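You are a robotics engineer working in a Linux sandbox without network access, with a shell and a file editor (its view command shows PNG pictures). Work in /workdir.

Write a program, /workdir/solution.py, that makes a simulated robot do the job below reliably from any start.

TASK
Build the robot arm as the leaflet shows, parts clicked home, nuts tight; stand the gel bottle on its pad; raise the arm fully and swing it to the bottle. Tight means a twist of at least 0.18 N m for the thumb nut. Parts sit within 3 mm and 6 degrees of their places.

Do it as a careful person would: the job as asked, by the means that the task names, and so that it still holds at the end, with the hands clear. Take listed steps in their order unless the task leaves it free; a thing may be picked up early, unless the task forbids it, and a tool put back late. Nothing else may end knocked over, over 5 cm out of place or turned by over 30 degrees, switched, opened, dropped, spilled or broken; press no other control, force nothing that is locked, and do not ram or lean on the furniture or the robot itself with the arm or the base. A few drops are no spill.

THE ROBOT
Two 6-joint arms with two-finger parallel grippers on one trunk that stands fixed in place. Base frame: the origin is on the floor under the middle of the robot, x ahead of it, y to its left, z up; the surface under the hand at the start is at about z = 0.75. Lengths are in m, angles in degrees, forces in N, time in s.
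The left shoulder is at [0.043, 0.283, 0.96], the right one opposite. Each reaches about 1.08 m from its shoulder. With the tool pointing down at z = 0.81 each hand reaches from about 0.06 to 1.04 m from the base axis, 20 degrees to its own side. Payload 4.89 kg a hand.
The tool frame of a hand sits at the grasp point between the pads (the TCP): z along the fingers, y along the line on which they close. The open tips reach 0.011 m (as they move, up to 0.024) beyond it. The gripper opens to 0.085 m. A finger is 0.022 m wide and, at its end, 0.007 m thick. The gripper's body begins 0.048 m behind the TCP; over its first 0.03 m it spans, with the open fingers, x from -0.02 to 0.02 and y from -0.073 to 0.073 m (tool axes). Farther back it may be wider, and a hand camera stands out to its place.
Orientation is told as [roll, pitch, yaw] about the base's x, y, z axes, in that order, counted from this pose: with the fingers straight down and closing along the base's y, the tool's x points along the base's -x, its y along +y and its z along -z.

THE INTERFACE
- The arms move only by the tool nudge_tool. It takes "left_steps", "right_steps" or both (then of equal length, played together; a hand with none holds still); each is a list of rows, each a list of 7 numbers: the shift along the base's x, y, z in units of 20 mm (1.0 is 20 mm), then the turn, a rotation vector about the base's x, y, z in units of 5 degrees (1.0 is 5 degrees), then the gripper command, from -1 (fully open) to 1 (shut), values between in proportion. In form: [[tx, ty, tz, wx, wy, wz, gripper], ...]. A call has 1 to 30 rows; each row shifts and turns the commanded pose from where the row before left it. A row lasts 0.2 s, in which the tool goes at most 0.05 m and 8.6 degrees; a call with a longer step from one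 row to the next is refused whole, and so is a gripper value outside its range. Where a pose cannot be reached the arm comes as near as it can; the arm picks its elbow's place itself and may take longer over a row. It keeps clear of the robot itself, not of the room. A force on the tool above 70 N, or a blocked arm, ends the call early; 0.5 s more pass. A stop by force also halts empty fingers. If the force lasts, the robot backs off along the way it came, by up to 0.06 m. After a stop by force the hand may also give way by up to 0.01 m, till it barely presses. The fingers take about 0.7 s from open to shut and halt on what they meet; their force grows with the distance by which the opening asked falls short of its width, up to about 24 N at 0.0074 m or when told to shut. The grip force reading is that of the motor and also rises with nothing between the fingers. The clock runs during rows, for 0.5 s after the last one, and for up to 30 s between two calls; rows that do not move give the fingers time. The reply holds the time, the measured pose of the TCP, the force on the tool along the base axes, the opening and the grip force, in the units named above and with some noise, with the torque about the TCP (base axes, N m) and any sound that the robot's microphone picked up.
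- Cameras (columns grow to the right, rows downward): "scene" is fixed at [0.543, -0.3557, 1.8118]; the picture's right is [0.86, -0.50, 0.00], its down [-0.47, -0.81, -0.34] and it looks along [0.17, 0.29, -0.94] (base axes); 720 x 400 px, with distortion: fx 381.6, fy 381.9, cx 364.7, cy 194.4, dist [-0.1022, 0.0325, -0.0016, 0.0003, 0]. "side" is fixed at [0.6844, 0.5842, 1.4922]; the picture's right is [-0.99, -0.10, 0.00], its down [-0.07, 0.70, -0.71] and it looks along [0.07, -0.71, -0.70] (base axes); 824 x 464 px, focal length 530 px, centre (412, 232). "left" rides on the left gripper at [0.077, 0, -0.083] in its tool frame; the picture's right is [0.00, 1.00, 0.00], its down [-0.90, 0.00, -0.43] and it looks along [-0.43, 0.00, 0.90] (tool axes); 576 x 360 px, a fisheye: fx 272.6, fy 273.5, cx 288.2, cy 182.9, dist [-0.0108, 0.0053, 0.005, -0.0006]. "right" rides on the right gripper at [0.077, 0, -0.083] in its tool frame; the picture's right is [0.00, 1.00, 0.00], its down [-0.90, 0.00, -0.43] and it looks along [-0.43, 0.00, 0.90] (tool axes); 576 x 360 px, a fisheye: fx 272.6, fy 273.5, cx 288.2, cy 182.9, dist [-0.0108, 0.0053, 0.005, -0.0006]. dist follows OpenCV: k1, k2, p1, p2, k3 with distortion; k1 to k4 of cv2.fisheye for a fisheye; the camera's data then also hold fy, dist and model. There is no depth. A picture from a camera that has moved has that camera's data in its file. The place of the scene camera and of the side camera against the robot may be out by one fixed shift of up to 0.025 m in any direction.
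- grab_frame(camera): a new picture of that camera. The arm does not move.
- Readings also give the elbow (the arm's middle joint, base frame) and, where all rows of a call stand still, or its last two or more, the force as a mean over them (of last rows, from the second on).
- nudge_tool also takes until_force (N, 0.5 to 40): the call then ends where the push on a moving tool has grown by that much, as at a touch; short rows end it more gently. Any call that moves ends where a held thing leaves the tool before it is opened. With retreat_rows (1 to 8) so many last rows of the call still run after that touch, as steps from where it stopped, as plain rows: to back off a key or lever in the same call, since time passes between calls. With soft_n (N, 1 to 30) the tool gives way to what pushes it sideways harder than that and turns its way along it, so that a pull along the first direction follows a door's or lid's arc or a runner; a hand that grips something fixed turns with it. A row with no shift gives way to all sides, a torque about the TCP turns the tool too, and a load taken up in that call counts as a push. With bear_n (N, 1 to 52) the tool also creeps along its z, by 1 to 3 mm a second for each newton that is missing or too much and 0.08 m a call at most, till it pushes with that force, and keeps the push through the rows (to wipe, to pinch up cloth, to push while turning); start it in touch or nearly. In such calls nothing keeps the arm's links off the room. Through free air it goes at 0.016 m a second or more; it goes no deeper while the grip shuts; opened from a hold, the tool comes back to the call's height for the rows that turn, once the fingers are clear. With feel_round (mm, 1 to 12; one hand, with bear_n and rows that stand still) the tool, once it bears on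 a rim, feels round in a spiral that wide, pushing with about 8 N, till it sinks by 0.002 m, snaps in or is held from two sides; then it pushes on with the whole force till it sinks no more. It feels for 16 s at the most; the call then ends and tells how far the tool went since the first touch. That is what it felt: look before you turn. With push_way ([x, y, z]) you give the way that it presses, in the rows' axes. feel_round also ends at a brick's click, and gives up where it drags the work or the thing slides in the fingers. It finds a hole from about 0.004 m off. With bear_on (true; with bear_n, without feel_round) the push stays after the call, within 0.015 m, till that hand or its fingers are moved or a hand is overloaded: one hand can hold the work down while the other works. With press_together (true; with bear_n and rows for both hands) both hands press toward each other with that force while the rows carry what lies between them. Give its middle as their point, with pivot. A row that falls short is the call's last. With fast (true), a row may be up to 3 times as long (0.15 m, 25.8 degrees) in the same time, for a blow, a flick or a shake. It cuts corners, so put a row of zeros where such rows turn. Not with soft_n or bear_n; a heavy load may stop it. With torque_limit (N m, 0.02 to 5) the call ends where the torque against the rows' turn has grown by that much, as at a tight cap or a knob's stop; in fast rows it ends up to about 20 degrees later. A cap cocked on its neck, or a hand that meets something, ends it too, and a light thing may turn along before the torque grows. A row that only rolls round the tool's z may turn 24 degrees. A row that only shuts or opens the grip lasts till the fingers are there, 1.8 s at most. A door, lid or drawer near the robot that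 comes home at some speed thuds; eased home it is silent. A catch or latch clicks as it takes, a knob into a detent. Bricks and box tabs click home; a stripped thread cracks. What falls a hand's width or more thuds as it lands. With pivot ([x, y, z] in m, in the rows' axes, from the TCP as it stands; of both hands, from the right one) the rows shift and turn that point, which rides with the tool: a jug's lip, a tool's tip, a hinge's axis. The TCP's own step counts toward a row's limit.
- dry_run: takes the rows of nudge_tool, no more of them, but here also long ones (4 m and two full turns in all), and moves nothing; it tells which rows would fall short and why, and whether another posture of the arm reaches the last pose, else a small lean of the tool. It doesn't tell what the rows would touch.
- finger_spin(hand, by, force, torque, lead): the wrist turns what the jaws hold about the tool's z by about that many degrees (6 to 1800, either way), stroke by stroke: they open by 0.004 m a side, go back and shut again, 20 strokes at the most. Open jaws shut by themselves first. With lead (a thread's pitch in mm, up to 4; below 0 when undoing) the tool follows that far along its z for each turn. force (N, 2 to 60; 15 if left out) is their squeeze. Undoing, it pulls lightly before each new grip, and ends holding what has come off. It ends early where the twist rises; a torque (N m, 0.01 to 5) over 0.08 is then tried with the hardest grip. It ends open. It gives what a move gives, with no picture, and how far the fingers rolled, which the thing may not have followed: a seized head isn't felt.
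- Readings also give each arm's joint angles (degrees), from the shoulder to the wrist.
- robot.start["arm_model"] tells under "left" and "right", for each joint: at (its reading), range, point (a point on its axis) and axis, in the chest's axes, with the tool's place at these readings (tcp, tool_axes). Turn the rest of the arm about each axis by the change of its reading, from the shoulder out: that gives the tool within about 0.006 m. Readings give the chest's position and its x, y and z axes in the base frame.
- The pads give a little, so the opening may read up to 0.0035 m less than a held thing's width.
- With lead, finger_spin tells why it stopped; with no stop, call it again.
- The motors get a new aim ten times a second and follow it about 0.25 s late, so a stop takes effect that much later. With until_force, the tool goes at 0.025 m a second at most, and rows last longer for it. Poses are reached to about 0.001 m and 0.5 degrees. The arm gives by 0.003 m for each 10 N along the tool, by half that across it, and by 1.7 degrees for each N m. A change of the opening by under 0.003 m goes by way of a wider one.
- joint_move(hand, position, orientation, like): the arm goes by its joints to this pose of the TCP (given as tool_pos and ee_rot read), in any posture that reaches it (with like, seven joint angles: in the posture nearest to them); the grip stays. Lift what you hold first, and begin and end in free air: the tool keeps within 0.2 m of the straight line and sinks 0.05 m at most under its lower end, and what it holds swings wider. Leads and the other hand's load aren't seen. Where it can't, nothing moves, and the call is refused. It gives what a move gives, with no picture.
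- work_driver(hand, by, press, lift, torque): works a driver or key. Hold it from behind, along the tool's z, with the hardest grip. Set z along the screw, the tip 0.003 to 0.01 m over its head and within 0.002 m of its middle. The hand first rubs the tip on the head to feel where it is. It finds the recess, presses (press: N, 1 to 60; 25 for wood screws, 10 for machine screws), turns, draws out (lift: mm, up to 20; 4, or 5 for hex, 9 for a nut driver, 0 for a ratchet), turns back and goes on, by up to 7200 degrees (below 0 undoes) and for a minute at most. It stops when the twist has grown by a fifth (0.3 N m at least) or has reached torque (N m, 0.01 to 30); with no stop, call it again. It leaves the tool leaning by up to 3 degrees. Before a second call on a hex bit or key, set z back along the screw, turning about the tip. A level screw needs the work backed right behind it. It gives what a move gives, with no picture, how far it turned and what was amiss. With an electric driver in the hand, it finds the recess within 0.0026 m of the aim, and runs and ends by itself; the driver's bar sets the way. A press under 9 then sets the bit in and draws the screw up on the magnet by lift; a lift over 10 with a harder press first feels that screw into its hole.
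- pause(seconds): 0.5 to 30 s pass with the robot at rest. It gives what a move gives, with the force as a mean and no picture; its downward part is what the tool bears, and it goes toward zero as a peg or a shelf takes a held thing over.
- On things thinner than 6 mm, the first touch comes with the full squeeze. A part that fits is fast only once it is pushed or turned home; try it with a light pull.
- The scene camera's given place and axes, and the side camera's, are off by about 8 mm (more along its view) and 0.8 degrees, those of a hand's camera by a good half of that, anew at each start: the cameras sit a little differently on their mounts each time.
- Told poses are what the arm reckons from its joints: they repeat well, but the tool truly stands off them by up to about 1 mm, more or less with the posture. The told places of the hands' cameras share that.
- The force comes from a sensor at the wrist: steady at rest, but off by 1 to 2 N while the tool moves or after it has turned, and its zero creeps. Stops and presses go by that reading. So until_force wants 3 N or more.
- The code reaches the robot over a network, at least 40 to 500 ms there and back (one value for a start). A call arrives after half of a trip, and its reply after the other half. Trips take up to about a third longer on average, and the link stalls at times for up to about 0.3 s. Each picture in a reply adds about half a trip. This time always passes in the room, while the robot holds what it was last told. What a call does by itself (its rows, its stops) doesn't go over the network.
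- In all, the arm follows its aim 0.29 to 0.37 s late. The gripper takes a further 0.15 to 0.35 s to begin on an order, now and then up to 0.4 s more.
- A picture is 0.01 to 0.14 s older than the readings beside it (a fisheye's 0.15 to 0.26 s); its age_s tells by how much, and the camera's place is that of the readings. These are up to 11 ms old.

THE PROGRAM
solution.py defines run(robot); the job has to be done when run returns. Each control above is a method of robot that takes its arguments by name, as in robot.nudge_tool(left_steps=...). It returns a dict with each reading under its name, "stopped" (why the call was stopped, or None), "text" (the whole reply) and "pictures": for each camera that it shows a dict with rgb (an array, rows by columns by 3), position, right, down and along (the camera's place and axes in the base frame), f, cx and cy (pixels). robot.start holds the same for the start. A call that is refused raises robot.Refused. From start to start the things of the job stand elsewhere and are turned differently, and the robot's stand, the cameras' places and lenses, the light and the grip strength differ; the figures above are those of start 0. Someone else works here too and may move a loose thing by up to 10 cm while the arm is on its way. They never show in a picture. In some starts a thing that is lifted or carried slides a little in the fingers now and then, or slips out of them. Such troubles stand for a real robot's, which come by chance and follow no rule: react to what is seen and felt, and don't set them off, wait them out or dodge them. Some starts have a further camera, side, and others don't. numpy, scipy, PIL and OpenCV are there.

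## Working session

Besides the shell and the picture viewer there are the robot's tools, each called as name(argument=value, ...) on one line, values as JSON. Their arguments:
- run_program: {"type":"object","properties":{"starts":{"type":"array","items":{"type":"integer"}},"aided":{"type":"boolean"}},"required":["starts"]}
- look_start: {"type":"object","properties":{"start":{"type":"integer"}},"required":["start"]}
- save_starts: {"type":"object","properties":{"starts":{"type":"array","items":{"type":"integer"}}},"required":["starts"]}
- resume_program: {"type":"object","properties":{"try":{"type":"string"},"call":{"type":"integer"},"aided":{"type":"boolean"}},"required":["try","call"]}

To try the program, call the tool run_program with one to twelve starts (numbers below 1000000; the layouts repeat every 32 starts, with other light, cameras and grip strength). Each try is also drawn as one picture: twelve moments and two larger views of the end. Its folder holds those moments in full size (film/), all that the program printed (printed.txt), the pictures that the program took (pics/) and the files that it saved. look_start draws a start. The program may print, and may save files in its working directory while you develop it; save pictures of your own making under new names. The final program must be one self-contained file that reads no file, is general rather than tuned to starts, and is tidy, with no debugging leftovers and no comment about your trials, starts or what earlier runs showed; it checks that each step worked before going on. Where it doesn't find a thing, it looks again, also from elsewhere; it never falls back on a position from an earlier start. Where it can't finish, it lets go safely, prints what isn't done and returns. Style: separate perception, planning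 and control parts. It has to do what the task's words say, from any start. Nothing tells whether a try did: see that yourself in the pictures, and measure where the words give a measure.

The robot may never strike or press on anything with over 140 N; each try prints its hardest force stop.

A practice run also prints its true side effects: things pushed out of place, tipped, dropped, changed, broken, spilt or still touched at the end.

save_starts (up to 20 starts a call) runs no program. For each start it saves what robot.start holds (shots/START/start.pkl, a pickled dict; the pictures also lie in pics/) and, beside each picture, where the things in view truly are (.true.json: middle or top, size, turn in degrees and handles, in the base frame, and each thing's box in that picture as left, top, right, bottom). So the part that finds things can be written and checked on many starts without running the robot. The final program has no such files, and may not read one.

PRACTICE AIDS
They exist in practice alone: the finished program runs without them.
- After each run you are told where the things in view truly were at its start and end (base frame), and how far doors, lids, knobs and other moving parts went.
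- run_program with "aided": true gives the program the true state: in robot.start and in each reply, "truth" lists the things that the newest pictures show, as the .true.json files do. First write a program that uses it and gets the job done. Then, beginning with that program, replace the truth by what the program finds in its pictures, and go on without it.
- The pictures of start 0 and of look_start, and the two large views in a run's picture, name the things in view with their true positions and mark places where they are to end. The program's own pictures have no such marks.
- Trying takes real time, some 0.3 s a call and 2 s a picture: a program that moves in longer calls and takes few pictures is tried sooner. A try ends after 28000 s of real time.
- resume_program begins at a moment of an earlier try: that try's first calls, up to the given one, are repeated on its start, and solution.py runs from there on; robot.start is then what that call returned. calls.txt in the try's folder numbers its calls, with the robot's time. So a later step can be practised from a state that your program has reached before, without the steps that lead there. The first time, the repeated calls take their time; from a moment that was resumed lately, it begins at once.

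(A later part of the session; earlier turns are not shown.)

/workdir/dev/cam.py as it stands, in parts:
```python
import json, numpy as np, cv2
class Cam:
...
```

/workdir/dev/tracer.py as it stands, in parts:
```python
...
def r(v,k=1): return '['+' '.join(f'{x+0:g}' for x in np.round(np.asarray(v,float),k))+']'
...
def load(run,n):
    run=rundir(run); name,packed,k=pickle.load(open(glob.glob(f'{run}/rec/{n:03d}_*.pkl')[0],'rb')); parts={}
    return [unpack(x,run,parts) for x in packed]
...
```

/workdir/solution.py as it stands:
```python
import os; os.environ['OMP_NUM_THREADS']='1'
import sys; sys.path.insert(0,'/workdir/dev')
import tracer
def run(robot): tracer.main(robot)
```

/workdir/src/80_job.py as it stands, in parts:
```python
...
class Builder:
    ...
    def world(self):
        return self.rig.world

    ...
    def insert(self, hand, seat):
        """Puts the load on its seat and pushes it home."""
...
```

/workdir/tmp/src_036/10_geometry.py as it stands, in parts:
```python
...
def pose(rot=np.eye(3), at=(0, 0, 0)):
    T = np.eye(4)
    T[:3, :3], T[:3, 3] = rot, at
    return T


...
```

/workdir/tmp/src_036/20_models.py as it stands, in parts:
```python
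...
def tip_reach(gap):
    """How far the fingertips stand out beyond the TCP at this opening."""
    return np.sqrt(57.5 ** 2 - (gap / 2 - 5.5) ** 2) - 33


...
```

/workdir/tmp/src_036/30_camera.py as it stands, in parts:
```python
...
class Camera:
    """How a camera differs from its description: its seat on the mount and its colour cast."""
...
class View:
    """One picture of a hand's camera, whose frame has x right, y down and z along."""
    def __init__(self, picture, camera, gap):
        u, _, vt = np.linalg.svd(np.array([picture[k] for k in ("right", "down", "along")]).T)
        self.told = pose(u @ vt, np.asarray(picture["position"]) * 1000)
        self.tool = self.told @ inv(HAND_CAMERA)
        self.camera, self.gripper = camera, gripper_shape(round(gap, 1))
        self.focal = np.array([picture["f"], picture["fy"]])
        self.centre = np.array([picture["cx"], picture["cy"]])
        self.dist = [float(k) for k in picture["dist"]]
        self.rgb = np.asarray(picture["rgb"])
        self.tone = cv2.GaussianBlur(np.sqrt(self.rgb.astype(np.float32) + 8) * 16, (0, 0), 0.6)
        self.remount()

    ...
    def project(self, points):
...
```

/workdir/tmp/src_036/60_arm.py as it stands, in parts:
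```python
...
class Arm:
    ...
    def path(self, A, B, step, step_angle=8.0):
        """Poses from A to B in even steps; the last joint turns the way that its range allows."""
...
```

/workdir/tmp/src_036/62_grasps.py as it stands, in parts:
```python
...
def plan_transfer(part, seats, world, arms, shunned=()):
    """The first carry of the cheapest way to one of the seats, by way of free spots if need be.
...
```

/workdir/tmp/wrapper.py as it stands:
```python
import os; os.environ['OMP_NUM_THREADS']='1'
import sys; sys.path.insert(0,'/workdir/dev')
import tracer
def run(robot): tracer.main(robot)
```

run_program(starts=[84,80,85,86], aided=false)

```text
start 84: the program ran to its end; ended at 1426 s after 452 calls; force stops 0; side effects: none; picture: runs/038_start84/film.png
truly, at the start (base frame, m): arm base middle [0.82, -0.24, 0.796], turned -90.0 degrees; teal forearm middle [0.624, -0.382, 0.77], turned -86.0 degrees; hand gel bottle middle [0.821, -0.508, 0.794], turned -135.0 degrees; blue cell middle [0.631, 0.084, 0.769], turned -62.0 degrees; blue cell middle [0.642, 0.002, 0.769], turned -84.0 degrees; battery cover middle [0.903, 0.035, 0.773], turned 80.0 degrees; orange shoulder motor middle [0.713, 0.128, 0.797], turned -126.0 degrees; brass counterweight middle [0.683, -0.072, 0.769], turned -125.0 degrees; thumb nut middle [0.769, 0.084, 0.767], turned 13.0 degrees; thumb nut middle [0.624, 0.162, 0.757], turned -44.0 degrees; cream wrist motor middle [0.661, -0.183, 0.779], turned 175.0 degrees; orange gripper block middle [0.74, 0.197, 0.76], turned 142.0 degrees; jaw middle [0.607, -0.041, 0.756], turned -93.0 degrees; jaw middle [0.725, 0.014, 0.766], turned 115.0 degrees; arm kit board middle [0.772, -0.14, 0.758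], turned -90.0 degrees; upper arm middle [0.857, -0.174, 0.82], turned to -0.0 degrees (shut 0.0, open 25.0)
truly, at the end (base frame, m): arm base middle [0.82, -0.24, 0.796], turned -90.0 degrees; teal forearm middle [0.815, -0.235, 0.888], turned -113.0 degrees; hand gel bottle middle [0.755, -0.368, 0.816], turned 85.0 degrees; blue cell middle [0.755, -0.123, 0.785], turned -90.0 degrees; blue cell middle [0.755, -0.197, 0.786], turned -90.0 degrees; battery cover middle [0.755, -0.16, 0.786], turned -90.0 degrees; orange shoulder motor middle [0.894, -0.156, 0.82], turned -114.0 degrees; brass counterweight middle [0.875, -0.1, 0.818], turned -114.0 degrees; thumb nut middle [0.841, -0.176, 0.868], turned -31.0 degrees; thumb nut middle [0.822, -0.219, 0.89], turned -171.0 degrees; cream wrist motor middle [0.81, -0.248, 0.918], turned 66.0 degrees; orange gripper block middle [0.793, -0.286, 0.928], turned 66.0 degrees; jaw middle [0.807, -0.309, 0.945], turned -114.0 degrees; jaw middle [0.766, -0.291, 0.945], turned -114.0 degrees
truly, parts that move: upper arm turns from 0 (shut) to 25 (open) degrees: -0 at the start, -0 to 25 on the way, 25 at the end; blue press top turns from 0 (shut) to 20 (open) degrees: 0 at the start, 0 to 0 on the way, 0 at the end; arm turntable turns from 0 (shut) to 24 (open) degrees: 0 at the start, 0 to 23.8 on the way, 23.8 at the end
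64 Setback: the cell slipped out of the fingers
196 Setback: the fingers shut to 0 mm on the forearm
219 Setback: the fingers shut to 0 mm on the forearm
452 The arm is built, raised and swung.

start 80: the program ran to its end; ended at 1249 s after 396 calls; force stops 0; side effects: none; picture: runs/038_start80/film.png
truly, at the start (base frame, m): arm base middle [0.675, -0.267, 0.796], turned -91.0 degrees; teal forearm middle [0.517, -0.308, 0.777], turned -90.0 degrees; hand gel bottle middle [0.645, -0.496, 0.794], turned 98.0 degrees; blue cell middle [0.544, 0.044, 0.769], turned 28.0 degrees; blue cell middle [0.659, 0.194, 0.759], turned 122.0 degrees; battery cover middle [0.766, -0.005, 0.773], turned 4.0 degrees; orange shoulder motor middle [0.547, 0.162, 0.787], turned 35.0 degrees; brass counterweight middle [0.612, 0.061, 0.769], turned -100.0 degrees; thumb nut middle [0.477, 0.095, 0.767], turned -165.0 degrees; thumb nut middle [0.492, -0.034, 0.767], turned 36.0 degrees; cream wrist motor middle [0.653, 0.115, 0.779], turned 49.0 degrees; orange gripper block middle [0.628, -0.007, 0.77], turned 107.0 degrees; jaw middle [0.497, -0.116, 0.766], turned -90.0 degrees; jaw middle [0.542, -0.116, 0.766], turned -90.0 degrees; rechargeable battery middle [0.737, 0.179, 0.778], turned 95.0 degrees; upper arm middle [0.713, -0.201, 0.82], turned to -0.0 degrees (shut 0.0, open 25.0)
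truly, at the end (base frame, m): arm base middle [0.675, -0.267, 0.796], turned -91.0 degrees; teal forearm middle [0.67, -0.262, 0.888], turned -114.0 degrees; hand gel bottle middle [0.608, -0.394, 0.816], turned 74.0 degrees; blue cell middle [0.611, -0.222, 0.785], turned -91.0 degrees; blue cell middle [0.613, -0.148, 0.785], turned -91.0 degrees; battery cover middle [0.612, -0.185, 0.786], turned -91.0 degrees; orange shoulder motor middle [0.75, -0.184, 0.82], turned -115.0 degrees; brass counterweight middle [0.733, -0.127, 0.818], turned -116.0 degrees; thumb nut middle [0.677, -0.246, 0.89], turned 120.0 degrees; thumb nut middle [0.697, -0.203, 0.868], turned -18.0 degrees; cream wrist motor middle [0.665, -0.275, 0.918], turned -115.0 degrees; orange gripper block middle [0.648, -0.313, 0.928], turned 66.0 degrees; jaw middle [0.662, -0.336, 0.945], turned -115.0 degrees; jaw middle [0.621, -0.318, 0.945], turned -114.0 degrees; blue press top middle [0.608, -0.394, 0.872], turned to 0.0 degrees (shut 0.0, open 20.0); gel bottle cap middle [0.608, -0.394, 0.858], turned 74.0 degrees
truly, parts that move: upper arm turns from 0 (shut) to 25 (open) degrees: -0 at the start, -0 to 25 on the way, 24.9 at the end; blue press top turns from 0 (shut) to 20 (open) degrees: 0 at the start, 0 to 0 on the way, 0 at the end; arm turntable turns from 0 (shut) to 24 (open) degrees: 0 at the start, 0 to 24 on the way, 24 at the end; battery charger lid turns from 0 (shut) to 125 (open) degrees: -0 at the start, -0 to -0 on the way, -0 at the end; battery tester lid turns from 0 (shut) to 125 (open) degrees: -0 at the start, -0 to -0 on the way, -0 at the end; test button slides from 0 (shut) to 2 (open) mm: -0 at the start, -0 to -0 on the way, -0 at the end
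270 Setback: the wrist motor slipped out of the fingers
396 The arm is built, raised and swung.

start 85: the program ran to its end; ended at 1931 s after 606 calls; force stops 0; side effects: none; picture: runs/038_start85/film.png
truly, at the start (base frame, m): arm base middle [0.87, -0.14, 0.796], turned -90.0 degrees; teal forearm middle [0.717, -0.208, 0.777], turned -90.0 degrees; hand gel bottle middle [0.701, -0.364, 0.794], turned 75.0 degrees; blue cell middle [0.723, 0.236, 0.769], turned -7.0 degrees; blue cell middle [0.676, 0.178, 0.769], turned -2.0 degrees; battery cover middle [0.967, 0.127, 0.773], turned 92.0 degrees; orange shoulder motor middle [0.793, 0.084, 0.797], turned -80.0 degrees; brass counterweight middle [0.741, 0.064, 0.769], turned 141.0 degrees; thumb nut middle [0.664, 0.139, 0.761], turned 157.0 degrees; thumb nut middle [0.864, 0.274, 0.757], turned -59.0 degrees; cream wrist motor middle [0.807, 0.238, 0.779], turned 126.0 degrees; orange gripper block middle [0.797, 0.146, 0.77], turned -122.0 degrees; jaw middle [0.701, -0.058, 0.766], turned 81.0 degrees; jaw middle [0.66, -0.179, 0.756], turned 95.0 degrees; blue press top middle [0.701, -0.364, 0.85], turned to 0.0 degrees (shut 0.0, open 20.0); gel bottle cap middle [0.701, -0.364, 0.836], turned 75.0 degrees
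truly, at the end (base frame, m): arm base middle [0.87, -0.14, 0.796], turned -90.0 degrees; teal forearm middle [0.865, -0.134, 0.888], turned -113.0 degrees; hand gel bottle middle [0.806, -0.268, 0.816], turned 103.0 degrees; blue cell middle [0.805, -0.097, 0.785], turned -90.0 degrees; blue cell middle [0.805, -0.023, 0.785], turned -90.0 degrees; battery cover middle [0.805, -0.06, 0.786], turned -90.0 degrees; orange shoulder motor middle [0.943, -0.056, 0.82], turned 66.0 degrees; brass counterweight middle [0.925, 0.001, 0.818], turned 66.0 degrees; thumb nut middle [0.891, -0.076, 0.868], turned 120.0 degrees; thumb nut middle [0.872, -0.119, 0.89], turned -151.0 degrees; cream wrist motor middle [0.86, -0.147, 0.918], turned -114.0 degrees; orange gripper block middle [0.843, -0.186, 0.928], turned -113.0 degrees; jaw middle [0.816, -0.191, 0.945], turned -114.0 degrees; jaw middle [0.858, -0.209, 0.945], turned -113.0 degrees
truly, parts that move: blue press top turns from 0 (shut) to 20 (open) degrees: 0 at the start, 0 to 0 on the way, 0 at the end; upper arm turns from 0 (shut) to 25 (open) degrees: -0 at the start, -0 to 25 on the way, 25 at the end; arm turntable turns from 0 (shut) to 24 (open) degrees: -0 at the start, -0 to 24 on the way, 24 at the end
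133 Setback: the counterweight slipped out of the fingers
183 Setback: the shoulder motor has slid or met something
369 Setback: the gripper block slipped out of the fingers
429 Setback: the wrist motor isn't where it was
505 Setback: the jaw slipped out of the fingers
606 The arm is built, raised and swung.

start 86: the program ran to its end; ended at 1334 s after 397 calls; force stops 0; side effects: none; picture: runs/038_start86/film.png
truly, at the start (base frame, m): arm base middle [0.77, -0.19, 0.796], turned -90.0 degrees; teal forearm middle [0.621, -0.231, 0.775], turned 82.0 degrees; hand gel bottle middle [0.645, -0.531, 0.794], turned 17.0 degrees; blue cell middle [0.617, 0.135, 0.769], turned -90.0 degrees; blue cell middle [0.617, 0.045, 0.769], turned -90.0 degrees; battery cover middle [0.856, 0.073, 0.773], turned -77.0 degrees; orange shoulder motor middle [0.777, 0.189, 0.797], turned -171.0 degrees; brass counterweight middle [0.692, 0.166, 0.769], turned 63.0 degrees; thumb nut middle [0.623, 0.214, 0.757], turned 74.0 degrees; thumb nut middle [0.562, 0.182, 0.759], turned 109.0 degrees; cream wrist motor middle [0.786, 0.096, 0.779], turned 41.0 degrees; orange gripper block middle [0.692, 0.035, 0.77], turned -90.0 degrees; jaw middle [0.696, 0.279, 0.756], turned -65.0 degrees; jaw middle [0.622, -0.091, 0.766], turned -176.0 degrees; rechargeable battery middle [0.837, 0.301, 0.778], turned 21.0 degrees; rechargeable battery middle [0.837, 0.265, 0.778], turned 58.0 degrees
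truly, at the end (base frame, m): arm base middle [0.77, -0.19, 0.796], turned -90.0 degrees; teal forearm middle [0.766, -0.184, 0.888], turned -113.0 degrees; hand gel bottle middle [0.705, -0.316, 0.816], turned -101.0 degrees; blue cell middle [0.705, -0.147, 0.785], turned -90.0 degrees; blue cell middle [0.705, -0.073, 0.785], turned -90.0 degrees; battery cover middle [0.705, -0.11, 0.786], turned -90.0 degrees; orange shoulder motor middle [0.844, -0.106, 0.82], turned -114.0 degrees; brass counterweight middle [0.825, -0.049, 0.818], turned -114.0 degrees; thumb nut middle [0.791, -0.126, 0.868], turned -32.0 degrees; thumb nut middle [0.772, -0.169, 0.89], turned 51.0 degrees; cream wrist motor middle [0.761, -0.198, 0.918], turned 67.0 degrees; orange gripper block middle [0.745, -0.236, 0.928], turned -113.0 degrees; jaw middle [0.759, -0.259, 0.945], turned -114.0 degrees; jaw middle [0.718, -0.241, 0.945], turned -113.0 degrees; blue press top middle [0.705, -0.316, 0.872], turned to 0.0 degrees (shut 0.0, open 20.0); gel bottle cap middle [0.705, -0.316, 0.858], turned -101.0 degrees
truly, parts that move: blue press top turns from 0 (shut) to 20 (open) degrees: 0 at the start, 0 to 0 on the way, 0 at the end; upper arm turns from 0 (shut) to 25 (open) degrees: -0 at the start, -0 to 25 on the way, 25 at the end; arm turntable turns from 0 (shut) to 24 (open) degrees: 0 at the start, 0 to 24 on the way, 24 at the end
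303 Setback: the jaw doesn't lie as it did
308 Setback: the jaw has moved and needs another look
397 The arm is built, raised and swung.
```

```bash
cd /workdir && awk '$1>=183 && $1<=250' runs/038_start84/log.txt | cut -c1-150 | grep -v "track_base\|vanished" | head -40; echo; grep -A22 "=== gel bottle" runs/038_start86/log.txt | cut -c1-140 | grep -v vanished
```

```text
183 #63 misfit 1.0 
183 === forearm t=579 clock=450
183 === pose_arm (0, 0)
187 #64 read_joints True [-0.4 -0.2 0.4 -0.1] joints 0.1 0.1 
187 #68 plan_transfer right w28 lean 0/0 cost 2.0 slack 360/100 seat [22 37 68] 
191 #69 examine True forearm [624 -382 771] yaw -86 tilt 0 flat moved 0.5 merit 0.96 2s
191 #71 plan_transfer right w28 lean 0/0 cost 2.1 slack 360/100 seat [22 37 68] 
193 #72 correction [-0.1 0.3 0.3 0 0 0] merit 0.87 
195    feel False [-0.1 0 0 0.2 -0.1 -0.1] F [0.2 -0.1 0.1]
196    grip 0.0
196 SAY Setback: the fingers shut to 0 mm on the forearm
206 #74 find_parts missing [] forearm [623 -382 771] yaw -86 tilt 0 flat 0.95 4s
206 === forearm t=648 clock=512
206 === pose_arm (0, 0)
210 #75 read_joints True [-0.1 -0.2 -0.2 0.1] joints -0.0 0.0 
210 #79 plan_transfer right w28 lean 0/0 cost 2.2 slack 360/100 seat [22 37 68] 
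214 #80 examine True forearm [623 -382 771] yaw -86 tilt 0 flat moved 0.5 merit 0.95 3s
214 #82 plan_transfer right w28 lean 0/0 cost 2.1 slack 360/100 seat [22 37 68] 
216 #83 correction [0.3 -0.1 0.3 0 0 0] merit 0.92 
218    feel False [0.6 0 -0.3 0.1 0 0] F [-0.1 -0.2 0.8]
219    grip 0.0
219 SAY Setback: the fingers shut to 0 mm on the forearm
229 #85 find_parts missing [] forearm [612 -383 767] yaw -89 tilt 35 0.80 4s
229 === forearm t=719 clock=580
229 === pose_arm (0, 0)
233 #86 read_joints True [0 -0.3 0.1 0] joints -0.1 0.1 
233 #90 plan_transfer right w28 lean 35/0 cost 5.7 slack 515/101 seat [22 37 68] 
237 #91 examine True forearm [612 -383 768] yaw -89 tilt 35 moved 0.7 merit 0.95 
237 #93 plan_transfer right w28 lean 35/0 cost 5.6 slack 517/101 seat [22 37 68] 
239 #94 correction [-0.4 -0.1 0 -0.3 -0.2 -0.2] merit 0.93 
241    feel False [0.5 0 -0.6 -0.1 0.2 0.1] F [0 0.2 0.5]
242    grip 28.1
244    carried gap 28.1
245    feel False [0.4 0.5 0 -0.2 -0.3 -0.1] F [-0.6 0.4 -0.6]
246 #95 fit_held [0 0.1 -0.2 0 0.9 0.2] merit 0.81 
246 #97 sight_seat [0 0 0 0 0 0] 
247    above [-0.1 0 32.3 0.3 0.3 -0.2]
248    feel True [-0.1 0 3.1 0.3 0.2 -0.2] F [0.2 -0.7 0.8]
249    press 8  [0.2 0 0.9 0.4 0 -0.2] F [-2.3 -1 7.3]
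250    press 3  [-0.3 0.1 1 0.4 0.1 -0.2] F [0.3 -0.4 2.8]

352 === gel bottle t=1563 clock=1213
352 #144 plan_transfer right w25 lean 1/0 cost 1.4 slack 326/261 seat [128 -64 12] 
356 #145 examine True gel bottle [646 -532 801] yaw 28 tilt 0 flat moved 1.1 merit 0.63 
356 #147 plan_transfer right w25 lean 0/0 cost 0.3 slack 324/261 seat [128 -64 12] 
358 #148 correction [0.4 1.2 0.2 0 0 -0.1] merit 0.70 
360    feel False [0.6 0.2 0.5 0.1 -0.2 0.1] F [0.5 -0.3 0.2]
361    grip 25.7
371    carried gap 25.7
372    feel False [0.3 0.7 0.6 0.2 0.2 0.2] F [-0.2 0.2 0.1]
373 #149 fit_held [0.3 0.9 0.2 0.1 -0.9 0] merit 0.62 
373 #150 track_base True [0 0.2 0.3 0] joints 0.0 -0.6 
373 #151 sight_seat [0 0 0 0 0 0] 
374    above [0 0.6 11.4 -0.2 0 -0.3]
375    feel True [-0.1 0.6 1.8 -0.2 0 -0.3] F [0.3 -0.1 1]
379 #152 track_base True [0.1 -0.3 -0.1 0] joints 0.0 -0.7 
379 #153 misfit 1.8 
379 === pose_arm (25.0, 24.0)
383 #155 track_base True [-0.2 0 0 0] joints 0.2 -0.5 
383 #156 track_base True [-0.1 0 0 0] joints 0.2 -0.5 
383 #154 read_joints True [-0.3 0 -0.1 0] joints 0.2 -0.5 
385    feel False [0.4 -0.3 -0.2 0.1 0.1 0.1] F [0.2 0.1 -0.1]
```

```bash
cd /workdir && cat > tmp/f84.py <<'E'
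import sys; sys.path.insert(0,'/workdir/dev')
from tracer import *
for n in (71,82):
    a=load('038_start84',n); part,world=a[0],a[2]
    p=plan_transfer(*a); T=p.start@p.grasp
    print('grasp in part frame',r(p.grasp[:3,3]),'y',r(p.grasp[:3,1],2),'tip z over underside',p.grasp[2,3]-tip_reach(26),'tool',r(T[:3,3]),'part z',part.pose[2,3].round(1),'front',world.front.round(1))
v=[load('038_start84',n)[1] for n in (72,83)]
ims=[cv2.resize(x.rgb,None,fx=1.2,fy=1.2) for x in v]
cv2.imwrite('tmp/a.png',np.hstack(ims)[...,::-1])
E
OMP_NUM_THREADS=1 python3 tmp/f84.py; sed -n 193,198p runs/038_start84/calls.txt; grep -c . runs/038_start84/calls.txt; grep -h "grip 0.0" -B6 runs/0[23]*/log.txt | grep "plan_transfer\|correction" | cut -c1-110 | tail -12
```

```text
grasp in part frame [0 0 31.7] y [0 1 0] tip z over underside 7.7130666670182215 tool [623.5 -382.3 792.9] part z 761.1 front 620.6
grasp in part frame [0 0 31.7] y [0 -1 0] tip z over underside 7.7130666670182215 tool [623.2 -382 792.9] part z 761.1 front 620.6
193 479.2 s grab_frame
194 481.6 s nudge_tool
195 484.2 s nudge_tool
196 486.3 s nudge_tool
197 488.2 s nudge_tool
198 490.1 s nudge_tool
452
256 #115 plan_transfer right w28 lean 15/0 cost 3.4 slack 417/89 seat [22 37 68] 
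258 #116 correction [0.6 0 0.4 0.1 0.2 0.7] merit 0.55 
187 #68 plan_transfer right w28 lean 0/0 cost 2.0 slack 360/100 seat [22 37 68] 
191 #71 plan_transfer right w28 lean 0/0 cost 2.1 slack 360/100 seat [22 37 68] 
193 #72 correction [-0.1 0.3 0.3 0 0 0] merit 0.87 
210 #79 plan_transfer right w28 lean 0/0 cost 2.2 slack 360/100 seat [22 37 68] 
214 #82 plan_transfer right w28 lean 0/0 cost 2.1 slack 360/100 seat [22 37 68] 
216 #83 correction [0.3 -0.1 0.3 0 0 0] merit 0.92 
```

View /workdir/tmp/a.png

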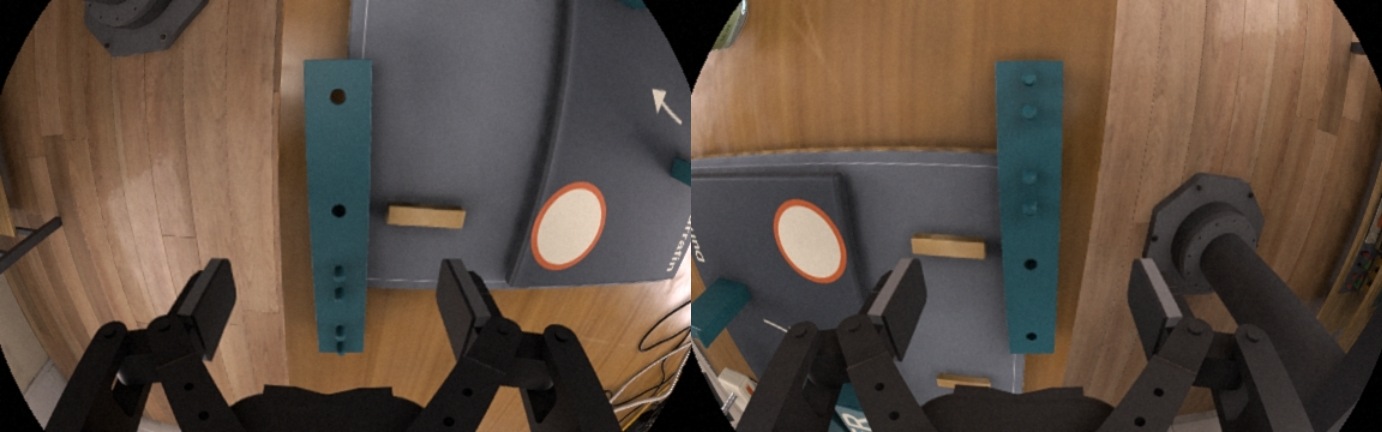

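```bash
cd /workdir && cat src/*.py > solution.py && python3 -c "import solution" && awk 'length>100' solution.py | wc -l && grep -n "open(\|import os\|pickle\|truth\|start[0-9]" solution.py; cp solution.py tmp/final_039.py; wc -l solution.py
```

```text
0
2472 solution.py
```

run_program(starts=[87,88,89,90,91,92], aided=false)

```text
start 87: the program ran to its end; ended at 1503 s after 506 calls; force stops 0; side effects: none; picture: runs/039_start87/film.png
truly, at the start (base frame, m): arm base middle [0.72, -0.19, 0.796], turned -90.0 degrees; teal forearm middle [0.567, -0.258, 0.777], turned -90.0 degrees; hand gel bottle middle [0.626, -0.418, 0.794], turned 44.0 degrees; blue cell middle [0.719, 0.081, 0.769], turned 75.0 degrees; blue cell middle [0.612, -0.023, 0.769], turned -119.0 degrees; battery cover middle [0.787, 0.095, 0.773], turned -90.0 degrees; orange shoulder motor middle [0.615, 0.234, 0.787], turned 40.0 degrees; brass counterweight middle [0.69, 0.201, 0.765], turned 150.0 degrees; thumb nut middle [0.736, 0.007, 0.767], turned -97.0 degrees; thumb nut middle [0.505, -0.001, 0.757], turned 108.0 degrees; cream wrist motor middle [0.55, 0.225, 0.769], turned 174.0 degrees; orange gripper block middle [0.659, 0.072, 0.77], turned 7.0 degrees; jaw middle [0.502, -0.239, 0.756], turned -92.0 degrees; jaw middle [0.535, 0.118, 0.766], turned 94.0 degrees; blue press top middle [0.626, -0.418, 0.85], turned to 0.0 degrees (shut 0.0, open 20.0); gel bottle cap middle [0.626, -0.418, 0.836], turned 44.0 degrees
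truly, at the end (base frame, m): arm base middle [0.72, -0.19, 0.796], turned -90.0 degrees; teal forearm middle [0.756, -0.213, 0.838], turned -90.0 degrees; hand gel bottle middle [0.626, -0.418, 0.794], turned 44.0 degrees; blue cell middle [0.655, -0.073, 0.785], turned -90.0 degrees; blue cell middle [0.655, -0.147, 0.785], turned -90.0 degrees; battery cover middle [0.655, -0.11, 0.786], turned -90.0 degrees; orange shoulder motor middle [0.797, -0.091, 0.82], turned -91.0 degrees; brass counterweight middle [0.757, -0.049, 0.837], turned 90.0 degrees; thumb nut middle [0.756, -0.198, 0.847], turned -68.0 degrees; thumb nut middle [0.501, -0.007, 0.757], turned 106.0 degrees; cream wrist motor middle [0.55, 0.225, 0.769], turned 174.0 degrees; orange gripper block middle [0.659, 0.072, 0.77], turned 7.0 degrees; jaw middle [0.502, -0.239, 0.756], turned -92.0 degrees; jaw middle [0.535, 0.118, 0.766], turned 94.0 degrees; blue press top middle [0.626, -0.418, 0.85], turned to 0.0 degrees (shut 0.0, open 20.0); gel bottle cap middle [0.626, -0.418, 0.836], turned 44.0 degrees
truly, parts that move: blue press top turns from 0 (shut) to 20 (open) degrees: 0 at the start, 0 to 0 on the way, 0 at the end; upper arm turns from 0 (shut) to 25 (open) degrees: -0 at the start, -0 to -0 on the way, -0 at the end; battery tester lid turns from 0 (shut) to 125 (open) degrees: -0 at the start, -0 to -0 on the way, -0 at the end; test button slides from 0 (shut) to 2 (open) mm: -0 at the start, -0 to -0 on the way, -0 at the end; arm turntable turns from 0 (shut) to 24 (open) degrees: 0 at the start, 0 to 0.6 on the way, 0.6 at the end; battery charger lid turns from 0 (shut) to 125 (open) degrees: -0 at the start, -0 to -0 on the way, -0 at the end
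Setback: the fingers shut to 0 mm on the thumb nut
Setback: there is no way to take the thumb nut
Setback: the fingers shut to 0 mm on the thumb nut
Setback: the fingers shut to 0 mm on the thumb nut
Setback: the thumb nut isn't where it was
Setback: the fingers shut to 0 mm on the thumb nut
Giving up: no loose thumb nut is to be seen
Not done: fit a thumb nut; fit the gripper block; fit the wrist motor; fit a jaw; fit the gel bottle; raise and swing the arm

start 88: the program ran to its end; ended at 1379 s after 409 calls; force stops 0; side effects: none; picture: runs/039_start88/film.png
truly, at the start (base frame, m): arm base middle [0.72, -0.19, 0.796], turned -90.0 degrees; teal forearm middle [0.528, -0.356, 0.77], turned 96.0 degrees; hand gel bottle middle [0.66, -0.421, 0.794], turned -57.0 degrees; blue cell middle [0.6, 0.108, 0.769], turned 103.0 degrees; blue cell middle [0.707, 0.142, 0.769], turned 10.0 degrees; battery cover middle [0.787, 0.095, 0.773], turned -90.0 degrees; orange shoulder motor middle [0.523, 0.122, 0.797], turned 53.0 degrees; brass counterweight middle [0.674, 0.046, 0.769], turned -116.0 degrees; thumb nut middle [0.588, 0.031, 0.767], turned -178.0 degrees; thumb nut middle [0.706, 0.092, 0.767], turned 82.0 degrees; cream wrist motor middle [0.741, 0.009, 0.779], turned -105.0 degrees; orange gripper block middle [0.649, 0.221, 0.766], turned -144.0 degrees; jaw middle [0.58, -0.092, 0.766], turned -50.0 degrees; jaw middle [0.502, 0.037, 0.756], turned 95.0 degrees; blue press top middle [0.66, -0.421, 0.85], turned to 0.0 degrees (shut 0.0, open 20.0); gel bottle cap middle [0.66, -0.421, 0.836], turned -57.0 degrees
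truly, at the end (base frame, m): arm base middle [0.72, -0.19, 0.796], turned -90.0 degrees; teal forearm middle [0.715, -0.184, 0.888], turned -113.0 degrees; hand gel bottle middle [0.655, -0.318, 0.816], turned -121.0 degrees; blue cell middle [0.655, -0.147, 0.785], turned -90.0 degrees; blue cell middle [0.655, -0.073, 0.785], turned -89.0 degrees; battery cover middle [0.655, -0.11, 0.786], turned -90.0 degrees; orange shoulder motor middle [0.794, -0.106, 0.82], turned 66.0 degrees; brass counterweight middle [0.775, -0.05, 0.818], turned -114.0 degrees; thumb nut middle [0.741, -0.126, 0.868], turned 123.0 degrees; thumb nut middle [0.722, -0.169, 0.89], turned 25.0 degrees; cream wrist motor middle [0.71, -0.198, 0.918], turned -114.0 degrees; orange gripper block middle [0.693, -0.236, 0.928], turned -113.0 degrees; jaw middle [0.708, -0.259, 0.945], turned -114.0 degrees; jaw middle [0.667, -0.241, 0.945], turned -113.0 degrees; blue press top middle [0.655, -0.318, 0.872], turned to 0.0 degrees (shut 0.0, open 20.0); gel bottle cap middle [0.655, -0.318, 0.858], turned -121.0 degrees
truly, parts that move: blue press top turns from 0 (shut) to 20 (open) degrees: 0 at the start, 0 to 0 on the way, 0 at the end; upper arm turns from 0 (shut) to 25 (open) degrees: -0 at the start, -0 to 25 on the way, 25 at the end; battery tester lid turns from 0 (shut) to 125 (open) degrees: -0 at the start, -0 to -0 on the way, -0 at the end; test button slides from 0 (shut) to 2 (open) mm: -0 at the start, -0 to -0 on the way, -0 at the end; arm turntable turns from 0 (shut) to 24 (open) degrees: 0 at the start, 0 to 24 on the way, 24 at the end
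Setback: the thumb nut doesn't lie as it did
Setback: the thumb nut isn't where it was
The arm is built, raised and swung.

start 89: the program ran to its end; ended at 1451 s after 461 calls; force stops 0; side effects: none; picture: runs/039_start89/film.png
truly, at the start (base frame, m): arm base middle [0.796, -0.274, 0.796], turned 92.0 degrees; teal forearm middle [0.617, -0.308, 0.777], turned -90.0 degrees; hand gel bottle middle [0.582, -0.482, 0.794], turned 6.0 degrees; blue cell middle [0.724, 0.18, 0.759], turned 71.0 degrees; blue cell middle [0.617, -0.005, 0.769], turned -90.0 degrees; battery cover middle [0.767, 0.022, 0.773], turned 20.0 degrees; orange shoulder motor middle [0.57, 0.163, 0.787], turned 97.0 degrees; brass counterweight middle [0.625, -0.169, 0.769], turned 170.0 degrees; thumb nut middle [0.731, -0.049, 0.767], turned 19.0 degrees; thumb nut middle [0.787, 0.188, 0.757], turned -161.0 degrees; cream wrist motor middle [0.573, -0.037, 0.779], turned 100.0 degrees; orange gripper block middle [0.621, -0.102, 0.77], turned -101.0 degrees; jaw middle [0.561, -0.277, 0.756], turned 83.0 degrees; jaw middle [0.562, 0.063, 0.763], turned 65.0 degrees; blue press top middle [0.582, -0.482, 0.85], turned to 0.0 degrees (shut 0.0, open 20.0); gel bottle cap middle [0.582, -0.482, 0.836], turned 6.0 degrees
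truly, at the end (base frame, m): arm base middle [0.796, -0.274, 0.796], turned 92.0 degrees; teal forearm middle [0.8, -0.279, 0.888], turned 70.0 degrees; hand gel bottle middle [0.855, -0.143, 0.816], turned 93.0 degrees; blue cell middle [0.865, -0.389, 0.786], turned 92.0 degrees; battery cover middle [0.864, -0.352, 0.786], turned 92.0 degrees; orange shoulder motor middle [0.726, -0.361, 0.82], turned 68.0 degrees; brass counterweight middle [0.746, -0.417, 0.818], turned 68.0 degrees; thumb nut middle [0.777, -0.339, 0.868], turned -46.0 degrees; thumb nut middle [0.795, -0.295, 0.89], turned 131.0 degrees; cream wrist motor middle [0.805, -0.265, 0.918], turned 68.0 degrees; orange gripper block middle [0.82, -0.226, 0.928], turned -111.0 degrees; jaw middle [0.804, -0.204, 0.945], turned 69.0 degrees; jaw middle [0.846, -0.22, 0.945], turned 69.0 degrees
truly, parts that move: blue press top turns from 0 (shut) to 20 (open) degrees: 0 at the start, 0 to 0 on the way, 0 at the end; upper arm turns from 0 (shut) to 25 (open) degrees: -0 at the start, -0 to 25 on the way, 25 at the end; arm turntable turns from 0 (shut) to 24 (open) degrees: 0 at the start, 0 to 24 on the way, 24 at the end
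Setback: the cell slipped out of the fingers
The arm is built, raised and swung.

start 90: the program ran to its end; ended at 1293 s after 368 calls; force stops 0; side effects: none; picture: runs/039_start90/film.png
truly, at the start (base frame, m): arm base middle [0.818, -0.296, 0.796], turned -88.0 degrees; teal forearm middle [0.689, -0.628, 0.76], turned -80.0 degrees; hand gel bottle middle [0.833, -0.561, 0.794], turned -144.0 degrees; blue cell middle [0.623, -0.168, 0.769], turned -3.0 degrees; blue cell middle [0.8, 0.138, 0.759], turned -88.0 degrees; battery cover middle [0.875, -0.008, 0.773], turned -88.0 degrees; orange shoulder motor middle [0.634, -0.209, 0.797], turned 97.0 degrees; brass counterweight middle [0.699, 0.054, 0.769], turned 165.0 degrees; thumb nut middle [0.792, -0.074, 0.767], turned 59.0 degrees; thumb nut middle [0.646, -0.119, 0.767], turned 1.0 degrees; cream wrist motor middle [0.652, 0.107, 0.769], turned 171.0 degrees; orange gripper block middle [0.732, -0.073, 0.77], turned -88.0 degrees; jaw middle [0.618, -0.003, 0.766], turned 105.0 degrees; jaw middle [0.685, -0.176, 0.766], turned -88.0 degrees; blue press top middle [0.833, -0.561, 0.85], turned to 0.0 degrees (shut 0.0, open 20.0); gel bottle cap middle [0.833, -0.561, 0.836], turned -144.0 degrees
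truly, at the end (base frame, m): arm base middle [0.818, -0.295, 0.796], turned -88.0 degrees; teal forearm middle [0.814, -0.29, 0.888], turned -111.0 degrees; hand gel bottle middle [0.758, -0.425, 0.816], turned 92.0 degrees; blue cell middle [0.752, -0.255, 0.786], turned -88.0 degrees; blue cell middle [0.749, -0.181, 0.785], turned -88.0 degrees; battery cover middle [0.75, -0.218, 0.786], turned -88.0 degrees; orange shoulder motor middle [0.889, -0.209, 0.82], turned 68.0 degrees; brass counterweight middle [0.868, -0.153, 0.818], turned -111.0 degrees; thumb nut middle [0.837, -0.231, 0.868], turned -4.0 degrees; thumb nut middle [0.819, -0.275, 0.89], turned -54.0 degrees; cream wrist motor middle [0.809, -0.304, 0.917], turned 69.0 degrees; orange gripper block middle [0.794, -0.343, 0.927], turned -111.0 degrees; jaw middle [0.767, -0.349, 0.944], turned -111.0 degrees; jaw middle [0.81, -0.365, 0.944], turned -111.0 degrees; blue press top middle [0.758, -0.425, 0.872], turned to 0.0 degrees (shut 0.0, open 20.0); gel bottle cap middle [0.758, -0.425, 0.858], turned 92.0 degrees
truly, parts that move: blue press top turns from 0 (shut) to 20 (open) degrees: 0 at the start, 0 to 0 on the way, 0 at the end; upper arm turns from 0 (shut) to 25 (open) degrees: -0 at the start, -0 to 25 on the way, 24.8 at the end; arm turntable turns from 0 (shut) to 24 (open) degrees: 0 at the start, 0 to 24 on the way, 24 at the end
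The arm is built, raised and swung.

start 91: the program ran to its end; ended at 1453 s after 440 calls; force stops 0; side effects: none; picture: runs/039_start91/film.png
truly, at the start (base frame, m): arm base middle [0.769, -0.093, 0.796], turned -90.0 degrees; teal forearm middle [0.584, -0.145, 0.774], turned -89.0 degrees; hand gel bottle middle [0.765, -0.329, 0.794], turned -112.0 degrees; blue cell middle [0.659, 0.231, 0.769], turned -107.0 degrees; blue cell middle [0.578, 0.307, 0.759], turned 43.0 degrees; battery cover middle [0.906, 0.175, 0.766], turned 93.0 degrees; orange shoulder motor middle [0.79, 0.248, 0.797], turned 82.0 degrees; brass counterweight middle [0.707, 0.351, 0.759], turned -129.0 degrees; thumb nut middle [0.791, 0.166, 0.767], turned -101.0 degrees; thumb nut middle [0.575, 0.165, 0.767], turned -103.0 degrees; cream wrist motor middle [0.728, 0.175, 0.779], turned 5.0 degrees; orange gripper block middle [0.691, 0.132, 0.77], turned -90.0 degrees; jaw middle [0.581, 0.0, 0.766], turned -55.0 degrees; jaw middle [0.641, 0.031, 0.766], turned -90.0 degrees; blue press top middle [0.765, -0.329, 0.85], turned to 0.0 degrees (shut 0.0, open 20.0); gel bottle cap middle [0.765, -0.329, 0.836], turned -112.0 degrees
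truly, at the end (base frame, m): arm base middle [0.77, -0.093, 0.796], turned -90.0 degrees; teal forearm middle [0.766, -0.088, 0.888], turned -113.0 degrees; hand gel bottle middle [0.705, -0.221, 0.816], turned -75.0 degrees; blue cell middle [0.705, 0.024, 0.786], turned -90.0 degrees; blue cell middle [0.705, -0.05, 0.785], turned -91.0 degrees; battery cover middle [0.705, -0.013, 0.786], turned -91.0 degrees; orange shoulder motor middle [0.843, -0.009, 0.82], turned 66.0 degrees; brass counterweight middle [0.825, 0.047, 0.818], turned 66.0 degrees; thumb nut middle [0.771, -0.072, 0.89], turned -140.0 degrees; thumb nut middle [0.791, -0.029, 0.868], turned 174.0 degrees; cream wrist motor middle [0.76, -0.101, 0.918], turned 67.0 degrees; orange gripper block middle [0.744, -0.139, 0.928], turned -113.0 degrees; jaw middle [0.718, -0.145, 0.945], turned -113.0 degrees; jaw middle [0.759, -0.162, 0.945], turned -113.0 degrees
truly, parts that move: blue press top turns from 0 (shut) to 20 (open) degrees: 0 at the start, 0 to 0 on the way, 0 at the end; upper arm turns from 0 (shut) to 25 (open) degrees: -0 at the start, -0 to 25 on the way, 25 at the end; arm turntable turns from 0 (shut) to 24 (open) degrees: 0 at the start, 0 to 24 on the way, 24 at the end; test button slides from 0 (shut) to 2 (open) mm: -0 at the start, -0 to -0 on the way, -0 at the end
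Setback: the jaw slipped out of the fingers
The arm is built, raised and swung.

start 92: the program ran to its end; ended at 1356 s after 427 calls; force stops 0; side effects: none; picture: runs/039_start92/film.png
truly, at the start (base frame, m): arm base middle [0.82, -0.09, 0.796], turned -90.0 degrees; teal forearm middle [0.659, -0.383, 0.76], turned -116.0 degrees; hand gel bottle middle [0.787, -0.367, 0.794], turned -49.0 degrees; blue cell middle [0.625, 0.18, 0.769], turned -77.0 degrees; blue cell middle [0.759, 0.22, 0.769], turned -91.0 degrees; battery cover middle [0.959, 0.185, 0.766], turned -94.0 degrees; orange shoulder motor middle [0.831, 0.195, 0.797], turned -114.0 degrees; brass counterweight middle [0.742, 0.326, 0.759], turned -103.0 degrees; thumb nut middle [0.654, 0.309, 0.757], turned -100.0 degrees; thumb nut middle [0.805, 0.333, 0.757], turned 61.0 degrees; cream wrist motor middle [0.696, 0.041, 0.779], turned -178.0 degrees; orange gripper block middle [0.78, 0.132, 0.77], turned 124.0 degrees; jaw middle [0.72, 0.144, 0.766], turned -89.0 degrees; jaw middle [0.701, 0.302, 0.764], turned -84.0 degrees; blue press top middle [0.787, -0.367, 0.85], turned to 0.0 degrees (shut 0.0, open 20.0); gel bottle cap middle [0.787, -0.367, 0.836], turned -49.0 degrees
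truly, at the end (base frame, m): arm base middle [0.82, -0.09, 0.796], turned -90.0 degrees; teal forearm middle [0.816, -0.085, 0.888], turned -113.0 degrees; hand gel bottle middle [0.757, -0.22, 0.816], turned 89.0 degrees; blue cell middle [0.755, 0.027, 0.785], turned -90.0 degrees; blue cell middle [0.755, -0.047, 0.785], turned -90.0 degrees; battery cover middle [0.755, -0.01, 0.786], turned -90.0 degrees; orange shoulder motor middle [0.894, -0.006, 0.82], turned -114.0 degrees; brass counterweight middle [0.875, 0.05, 0.818], turned -114.0 degrees; thumb nut middle [0.822, -0.069, 0.89], turned 120.0 degrees; thumb nut middle [0.841, -0.026, 0.868], turned 18.0 degrees; cream wrist motor middle [0.811, -0.098, 0.918], turned -113.0 degrees; orange gripper block middle [0.795, -0.136, 0.928], turned 67.0 degrees; jaw middle [0.768, -0.141, 0.945], turned -113.0 degrees; jaw middle [0.809, -0.159, 0.945], turned -114.0 degrees
truly, parts that move: blue press top turns from 0 (shut) to 20 (open) degrees: 0 at the start, 0 to 0 on the way, 0 at the end; upper arm turns from 0 (shut) to 25 (open) degrees: -0 at the start, -0 to 25 on the way, 25 at the end; arm turntable turns from 0 (shut) to 24 (open) degrees: 0 at the start, 0 to 24 on the way, 24 at the end; test button slides from 0 (shut) to 2 (open) mm: -0 at the start, -0 to -0 on the way, -0 at the end
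The arm is built, raised and swung.
```

```bash
cd /workdir && cp tmp/wrapper.py solution.py
```

```text
(no output)
```

run_program(starts=[87], aided=false)

```text
start 87: the program ran to its end; ended at 1452 s after 439 calls; force stops 0; side effects: none; picture: runs/040_start87/film.png
truly, at the start (base frame, m): arm base middle [0.72, -0.19, 0.796], turned -90.0 degrees; teal forearm middle [0.567, -0.258, 0.777], turned -90.0 degrees; hand gel bottle middle [0.626, -0.418, 0.794], turned 44.0 degrees; blue cell middle [0.719, 0.081, 0.769], turned 75.0 degrees; blue cell middle [0.612, -0.023, 0.769], turned -119.0 degrees; battery cover middle [0.787, 0.095, 0.773], turned -90.0 degrees; orange shoulder motor middle [0.615, 0.234, 0.787], turned 40.0 degrees; brass counterweight middle [0.69, 0.201, 0.765], turned 150.0 degrees; thumb nut middle [0.736, 0.007, 0.767], turned -97.0 degrees; thumb nut middle [0.505, -0.001, 0.757], turned 108.0 degrees; cream wrist motor middle [0.55, 0.225, 0.769], turned 174.0 degrees; orange gripper block middle [0.659, 0.072, 0.77], turned 7.0 degrees; jaw middle [0.502, -0.239, 0.756], turned -92.0 degrees; jaw middle [0.535, 0.118, 0.766], turned 94.0 degrees; blue press top middle [0.626, -0.418, 0.85], turned to 0.0 degrees (shut 0.0, open 20.0); gel bottle cap middle [0.626, -0.418, 0.836], turned 44.0 degrees
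truly, at the end (base frame, m): arm base middle [0.72, -0.19, 0.796], turned -90.0 degrees; teal forearm middle [0.715, -0.185, 0.888], turned -114.0 degrees; hand gel bottle middle [0.655, -0.317, 0.816], turned -91.0 degrees; blue cell middle [0.655, -0.073, 0.785], turned -90.0 degrees; blue cell middle [0.655, -0.147, 0.785], turned -90.0 degrees; battery cover middle [0.655, -0.11, 0.786], turned -90.0 degrees; orange shoulder motor middle [0.794, -0.106, 0.82], turned -114.0 degrees; brass counterweight middle [0.775, -0.049, 0.818], turned 66.0 degrees; thumb nut middle [0.722, -0.169, 0.89], turned 133.0 degrees; thumb nut middle [0.741, -0.126, 0.868], turned 88.0 degrees; cream wrist motor middle [0.709, -0.198, 0.918], turned -114.0 degrees; orange gripper block middle [0.692, -0.236, 0.928], turned -114.0 degrees; jaw middle [0.666, -0.241, 0.945], turned -114.0 degrees; jaw middle [0.707, -0.259, 0.945], turned -114.0 degrees; blue press top middle [0.655, -0.317, 0.872], turned to 0.0 degrees (shut 0.0, open 20.0); gel bottle cap middle [0.655, -0.317, 0.858], turned -91.0 degrees
truly, parts that move: blue press top turns from 0 (shut) to 20 (open) degrees: 0 at the start, 0 to 0 on the way, 0 at the end; upper arm turns from 0 (shut) to 25 (open) degrees: -0 at the start, -0 to 25 on the way, 24.9 at the end; battery tester lid turns from 0 (shut) to 125 (open) degrees: -0 at the start, -0 to -0 on the way, -0 at the end; test button slides from 0 (shut) to 2 (open) mm: -0 at the start, -0 to -0 on the way, -0 at the end; arm turntable turns from 0 (shut) to 24 (open) degrees: 0 at the start, 0 to 24 on the way, 24 at the end
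269 Setback: the gripper block slipped out of the fingers
439 The arm is built, raised and swung.
```

```bash
cd /workdir; grep "find_parts" runs/040_start87/log.txt | head -1 | cut -c1-100; awk '/=== thumb nut/{f=1} /=== gripper/{f=0} f' runs/040_start87/log.txt | grep "===\|examine\|plan_tr\|correction\|grip \|fit_held\|feel" | cut -c1-120 | tail -12; cat > tmp/v87.py <<'E'
import sys; sys.path.insert(0,'/workdir/dev')
from lib import *
import json
d='runs/039_start87/pics/'; ims=[]; P=np.array([503,-3,757.])
for f in sorted(glob.glob(d+'*_left.png')+glob.glob(d+'*_right.png')):
    j=json.load(open(f[:-4]+'.json')); eye=np.array(j['position'])*1000
    if np.linalg.norm(eye-P)<215 and len(ims)<18:
        j['rgb']=cv2.imread(f)[...,::-1].copy(); v=View(j,Camera(),85); u=v.project(P[None])[0].astype(int)
        im=cv2.copyMakeBorder(j['rgb'],80,80,80,80,0)[u[1]+20:u[1]+140,u[0]+20:u[0]+140]
        if im.shape[:2]!=(120,120): continue
        im=cv2.resize(im,(210,210),interpolation=cv2.INTER_CUBIC); n=os.path.basename(f)[:5]
        cv2.putText(im,n,(3,14),0,0.5,(255,255,0),1); ims.append(im); print(n,r_:=np.round(v.tool[:3,3]).tolist(),np.round(v.tool[:3,1],2).tolist(),np.round(v.tool[:3,2],2).tolist())
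while len(ims)%6: ims.append(ims[0]*0)
cv2.imwrite('tmp/a.png',np.vstack([np.hstack(ims[i:i+6]) for i in range(0,len(ims),6)])[...,::-1])
E
sed -i 's/^import json/import json,os/' tmp/v87.py; OMP_NUM_THREADS=1 python3 tmp/v87.py
```

```text
 32 #1 find_parts missing []  61s
227 #83 fit_held [-0.1 0.4 -0.2 0 -0.1 0] merit 0.29 
229    feel True [0.2 -0.1 7.4 -0.2 -0.4 0.1] F [-0.2 0 0.8]
236 === thumb nut t=637 clock=767
236 #88 plan_transfer right w24 lean 0/0 cost 1.8 slack 315/160 seat [-44 37 80] 
240 #89 examine True thumb nut [506 -2 757] yaw -31 tilt 0 flat moved 2.1 merit 0.69 
240 #91 plan_transfer right w24 lean 0/0 cost 1.7 slack 315/160 seat [-44 37 80] 
242 #92 correction [0.1 0.3 0 0 0 0.1] merit 0.75 
244    feel False [0.8 -0.4 -0.8 0.1 -0.2 0.2] F [0.3 0 -0.1]
245    grip 24.5
248    feel False [0.8 -0.4 -1.2 -0.2 -0.1 -0.2] F [0.5 0.1 0]
249 #93 fit_held [0.6 0.4 -0.1 0 -0.1 0] merit 0.75 
251    feel True [0.2 0.2 7.6 0.1 0.2 0.3] F [0.1 -0.1 0.9]
061_l [654.0, -74.0, 825.0] [1.0, 0.0, 0.0] [0.0, -0.01, -1.0]
072_l [654.0, -72.0, 823.0] [1.0, -0.01, 0.01] [0.01, 0.01, -1.0]
083_r [613.0, -24.0, 802.0] [0.49, 0.87, 0.0] [-0.0, 0.0, -1.0]
146_l [691.0, 201.0, 837.0] [-0.5, 0.87, -0.0] [0.43, 0.25, -0.87]
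167_r [596.0, 32.0, 839.0] [0.5, 0.87, 0.0] [0.42, -0.24, -0.87]
169_r [599.0, 31.0, 807.0] [-0.86, 0.51, -0.0] [0.0, 0.0, -1.0]
270_r [560.0, -60.0, 837.0] [0.87, 0.5, -0.0] [0.24, -0.42, -0.87]
274_r [560.0, -60.0, 808.0] [-0.3, 0.95, 0.0] [0.0, 0.0, -1.0]
296_r [504.0, -1.0, 827.0] [-0.5, 0.87, -0.0] [0.42, 0.24, -0.87]
298_r [504.0, -0.0, 827.0] [-0.5, -0.86, -0.0] [-0.43, 0.25, -0.87]
300_r [505.0, -2.0, 807.0] [0.01, 1.0, 0.0] [0.01, 0.0, -1.0]
316_r [506.0, -15.0, 826.0] [0.5, 0.87, -0.0] [0.42, -0.24, -0.87]
318_r [506.0, -15.0, 826.0] [-0.87, -0.5, -0.0] [-0.24, 0.43, -0.87]
321_r [506.0, -14.0, 828.0] [-0.5, 0.87, 0.0] [0.43, 0.25, -0.87]
324_r [506.0, -14.0, 826.0] [0.86, -0.5, 0.0] [-0.25, -0.42, -0.87]
326_r [506.0, -15.0, 808.0] [-0.46, 0.89, -0.02] [0.03, -0.01, -1.0]
342_r [506.0, -10.0, 827.0] [-0.87, 0.5, -0.01] [0.25, 0.42, -0.87]
344_r [505.0, -9.0, 826.0] [1.0, -0.0, 0.01] [0.0, -0.49, -0.87]
```

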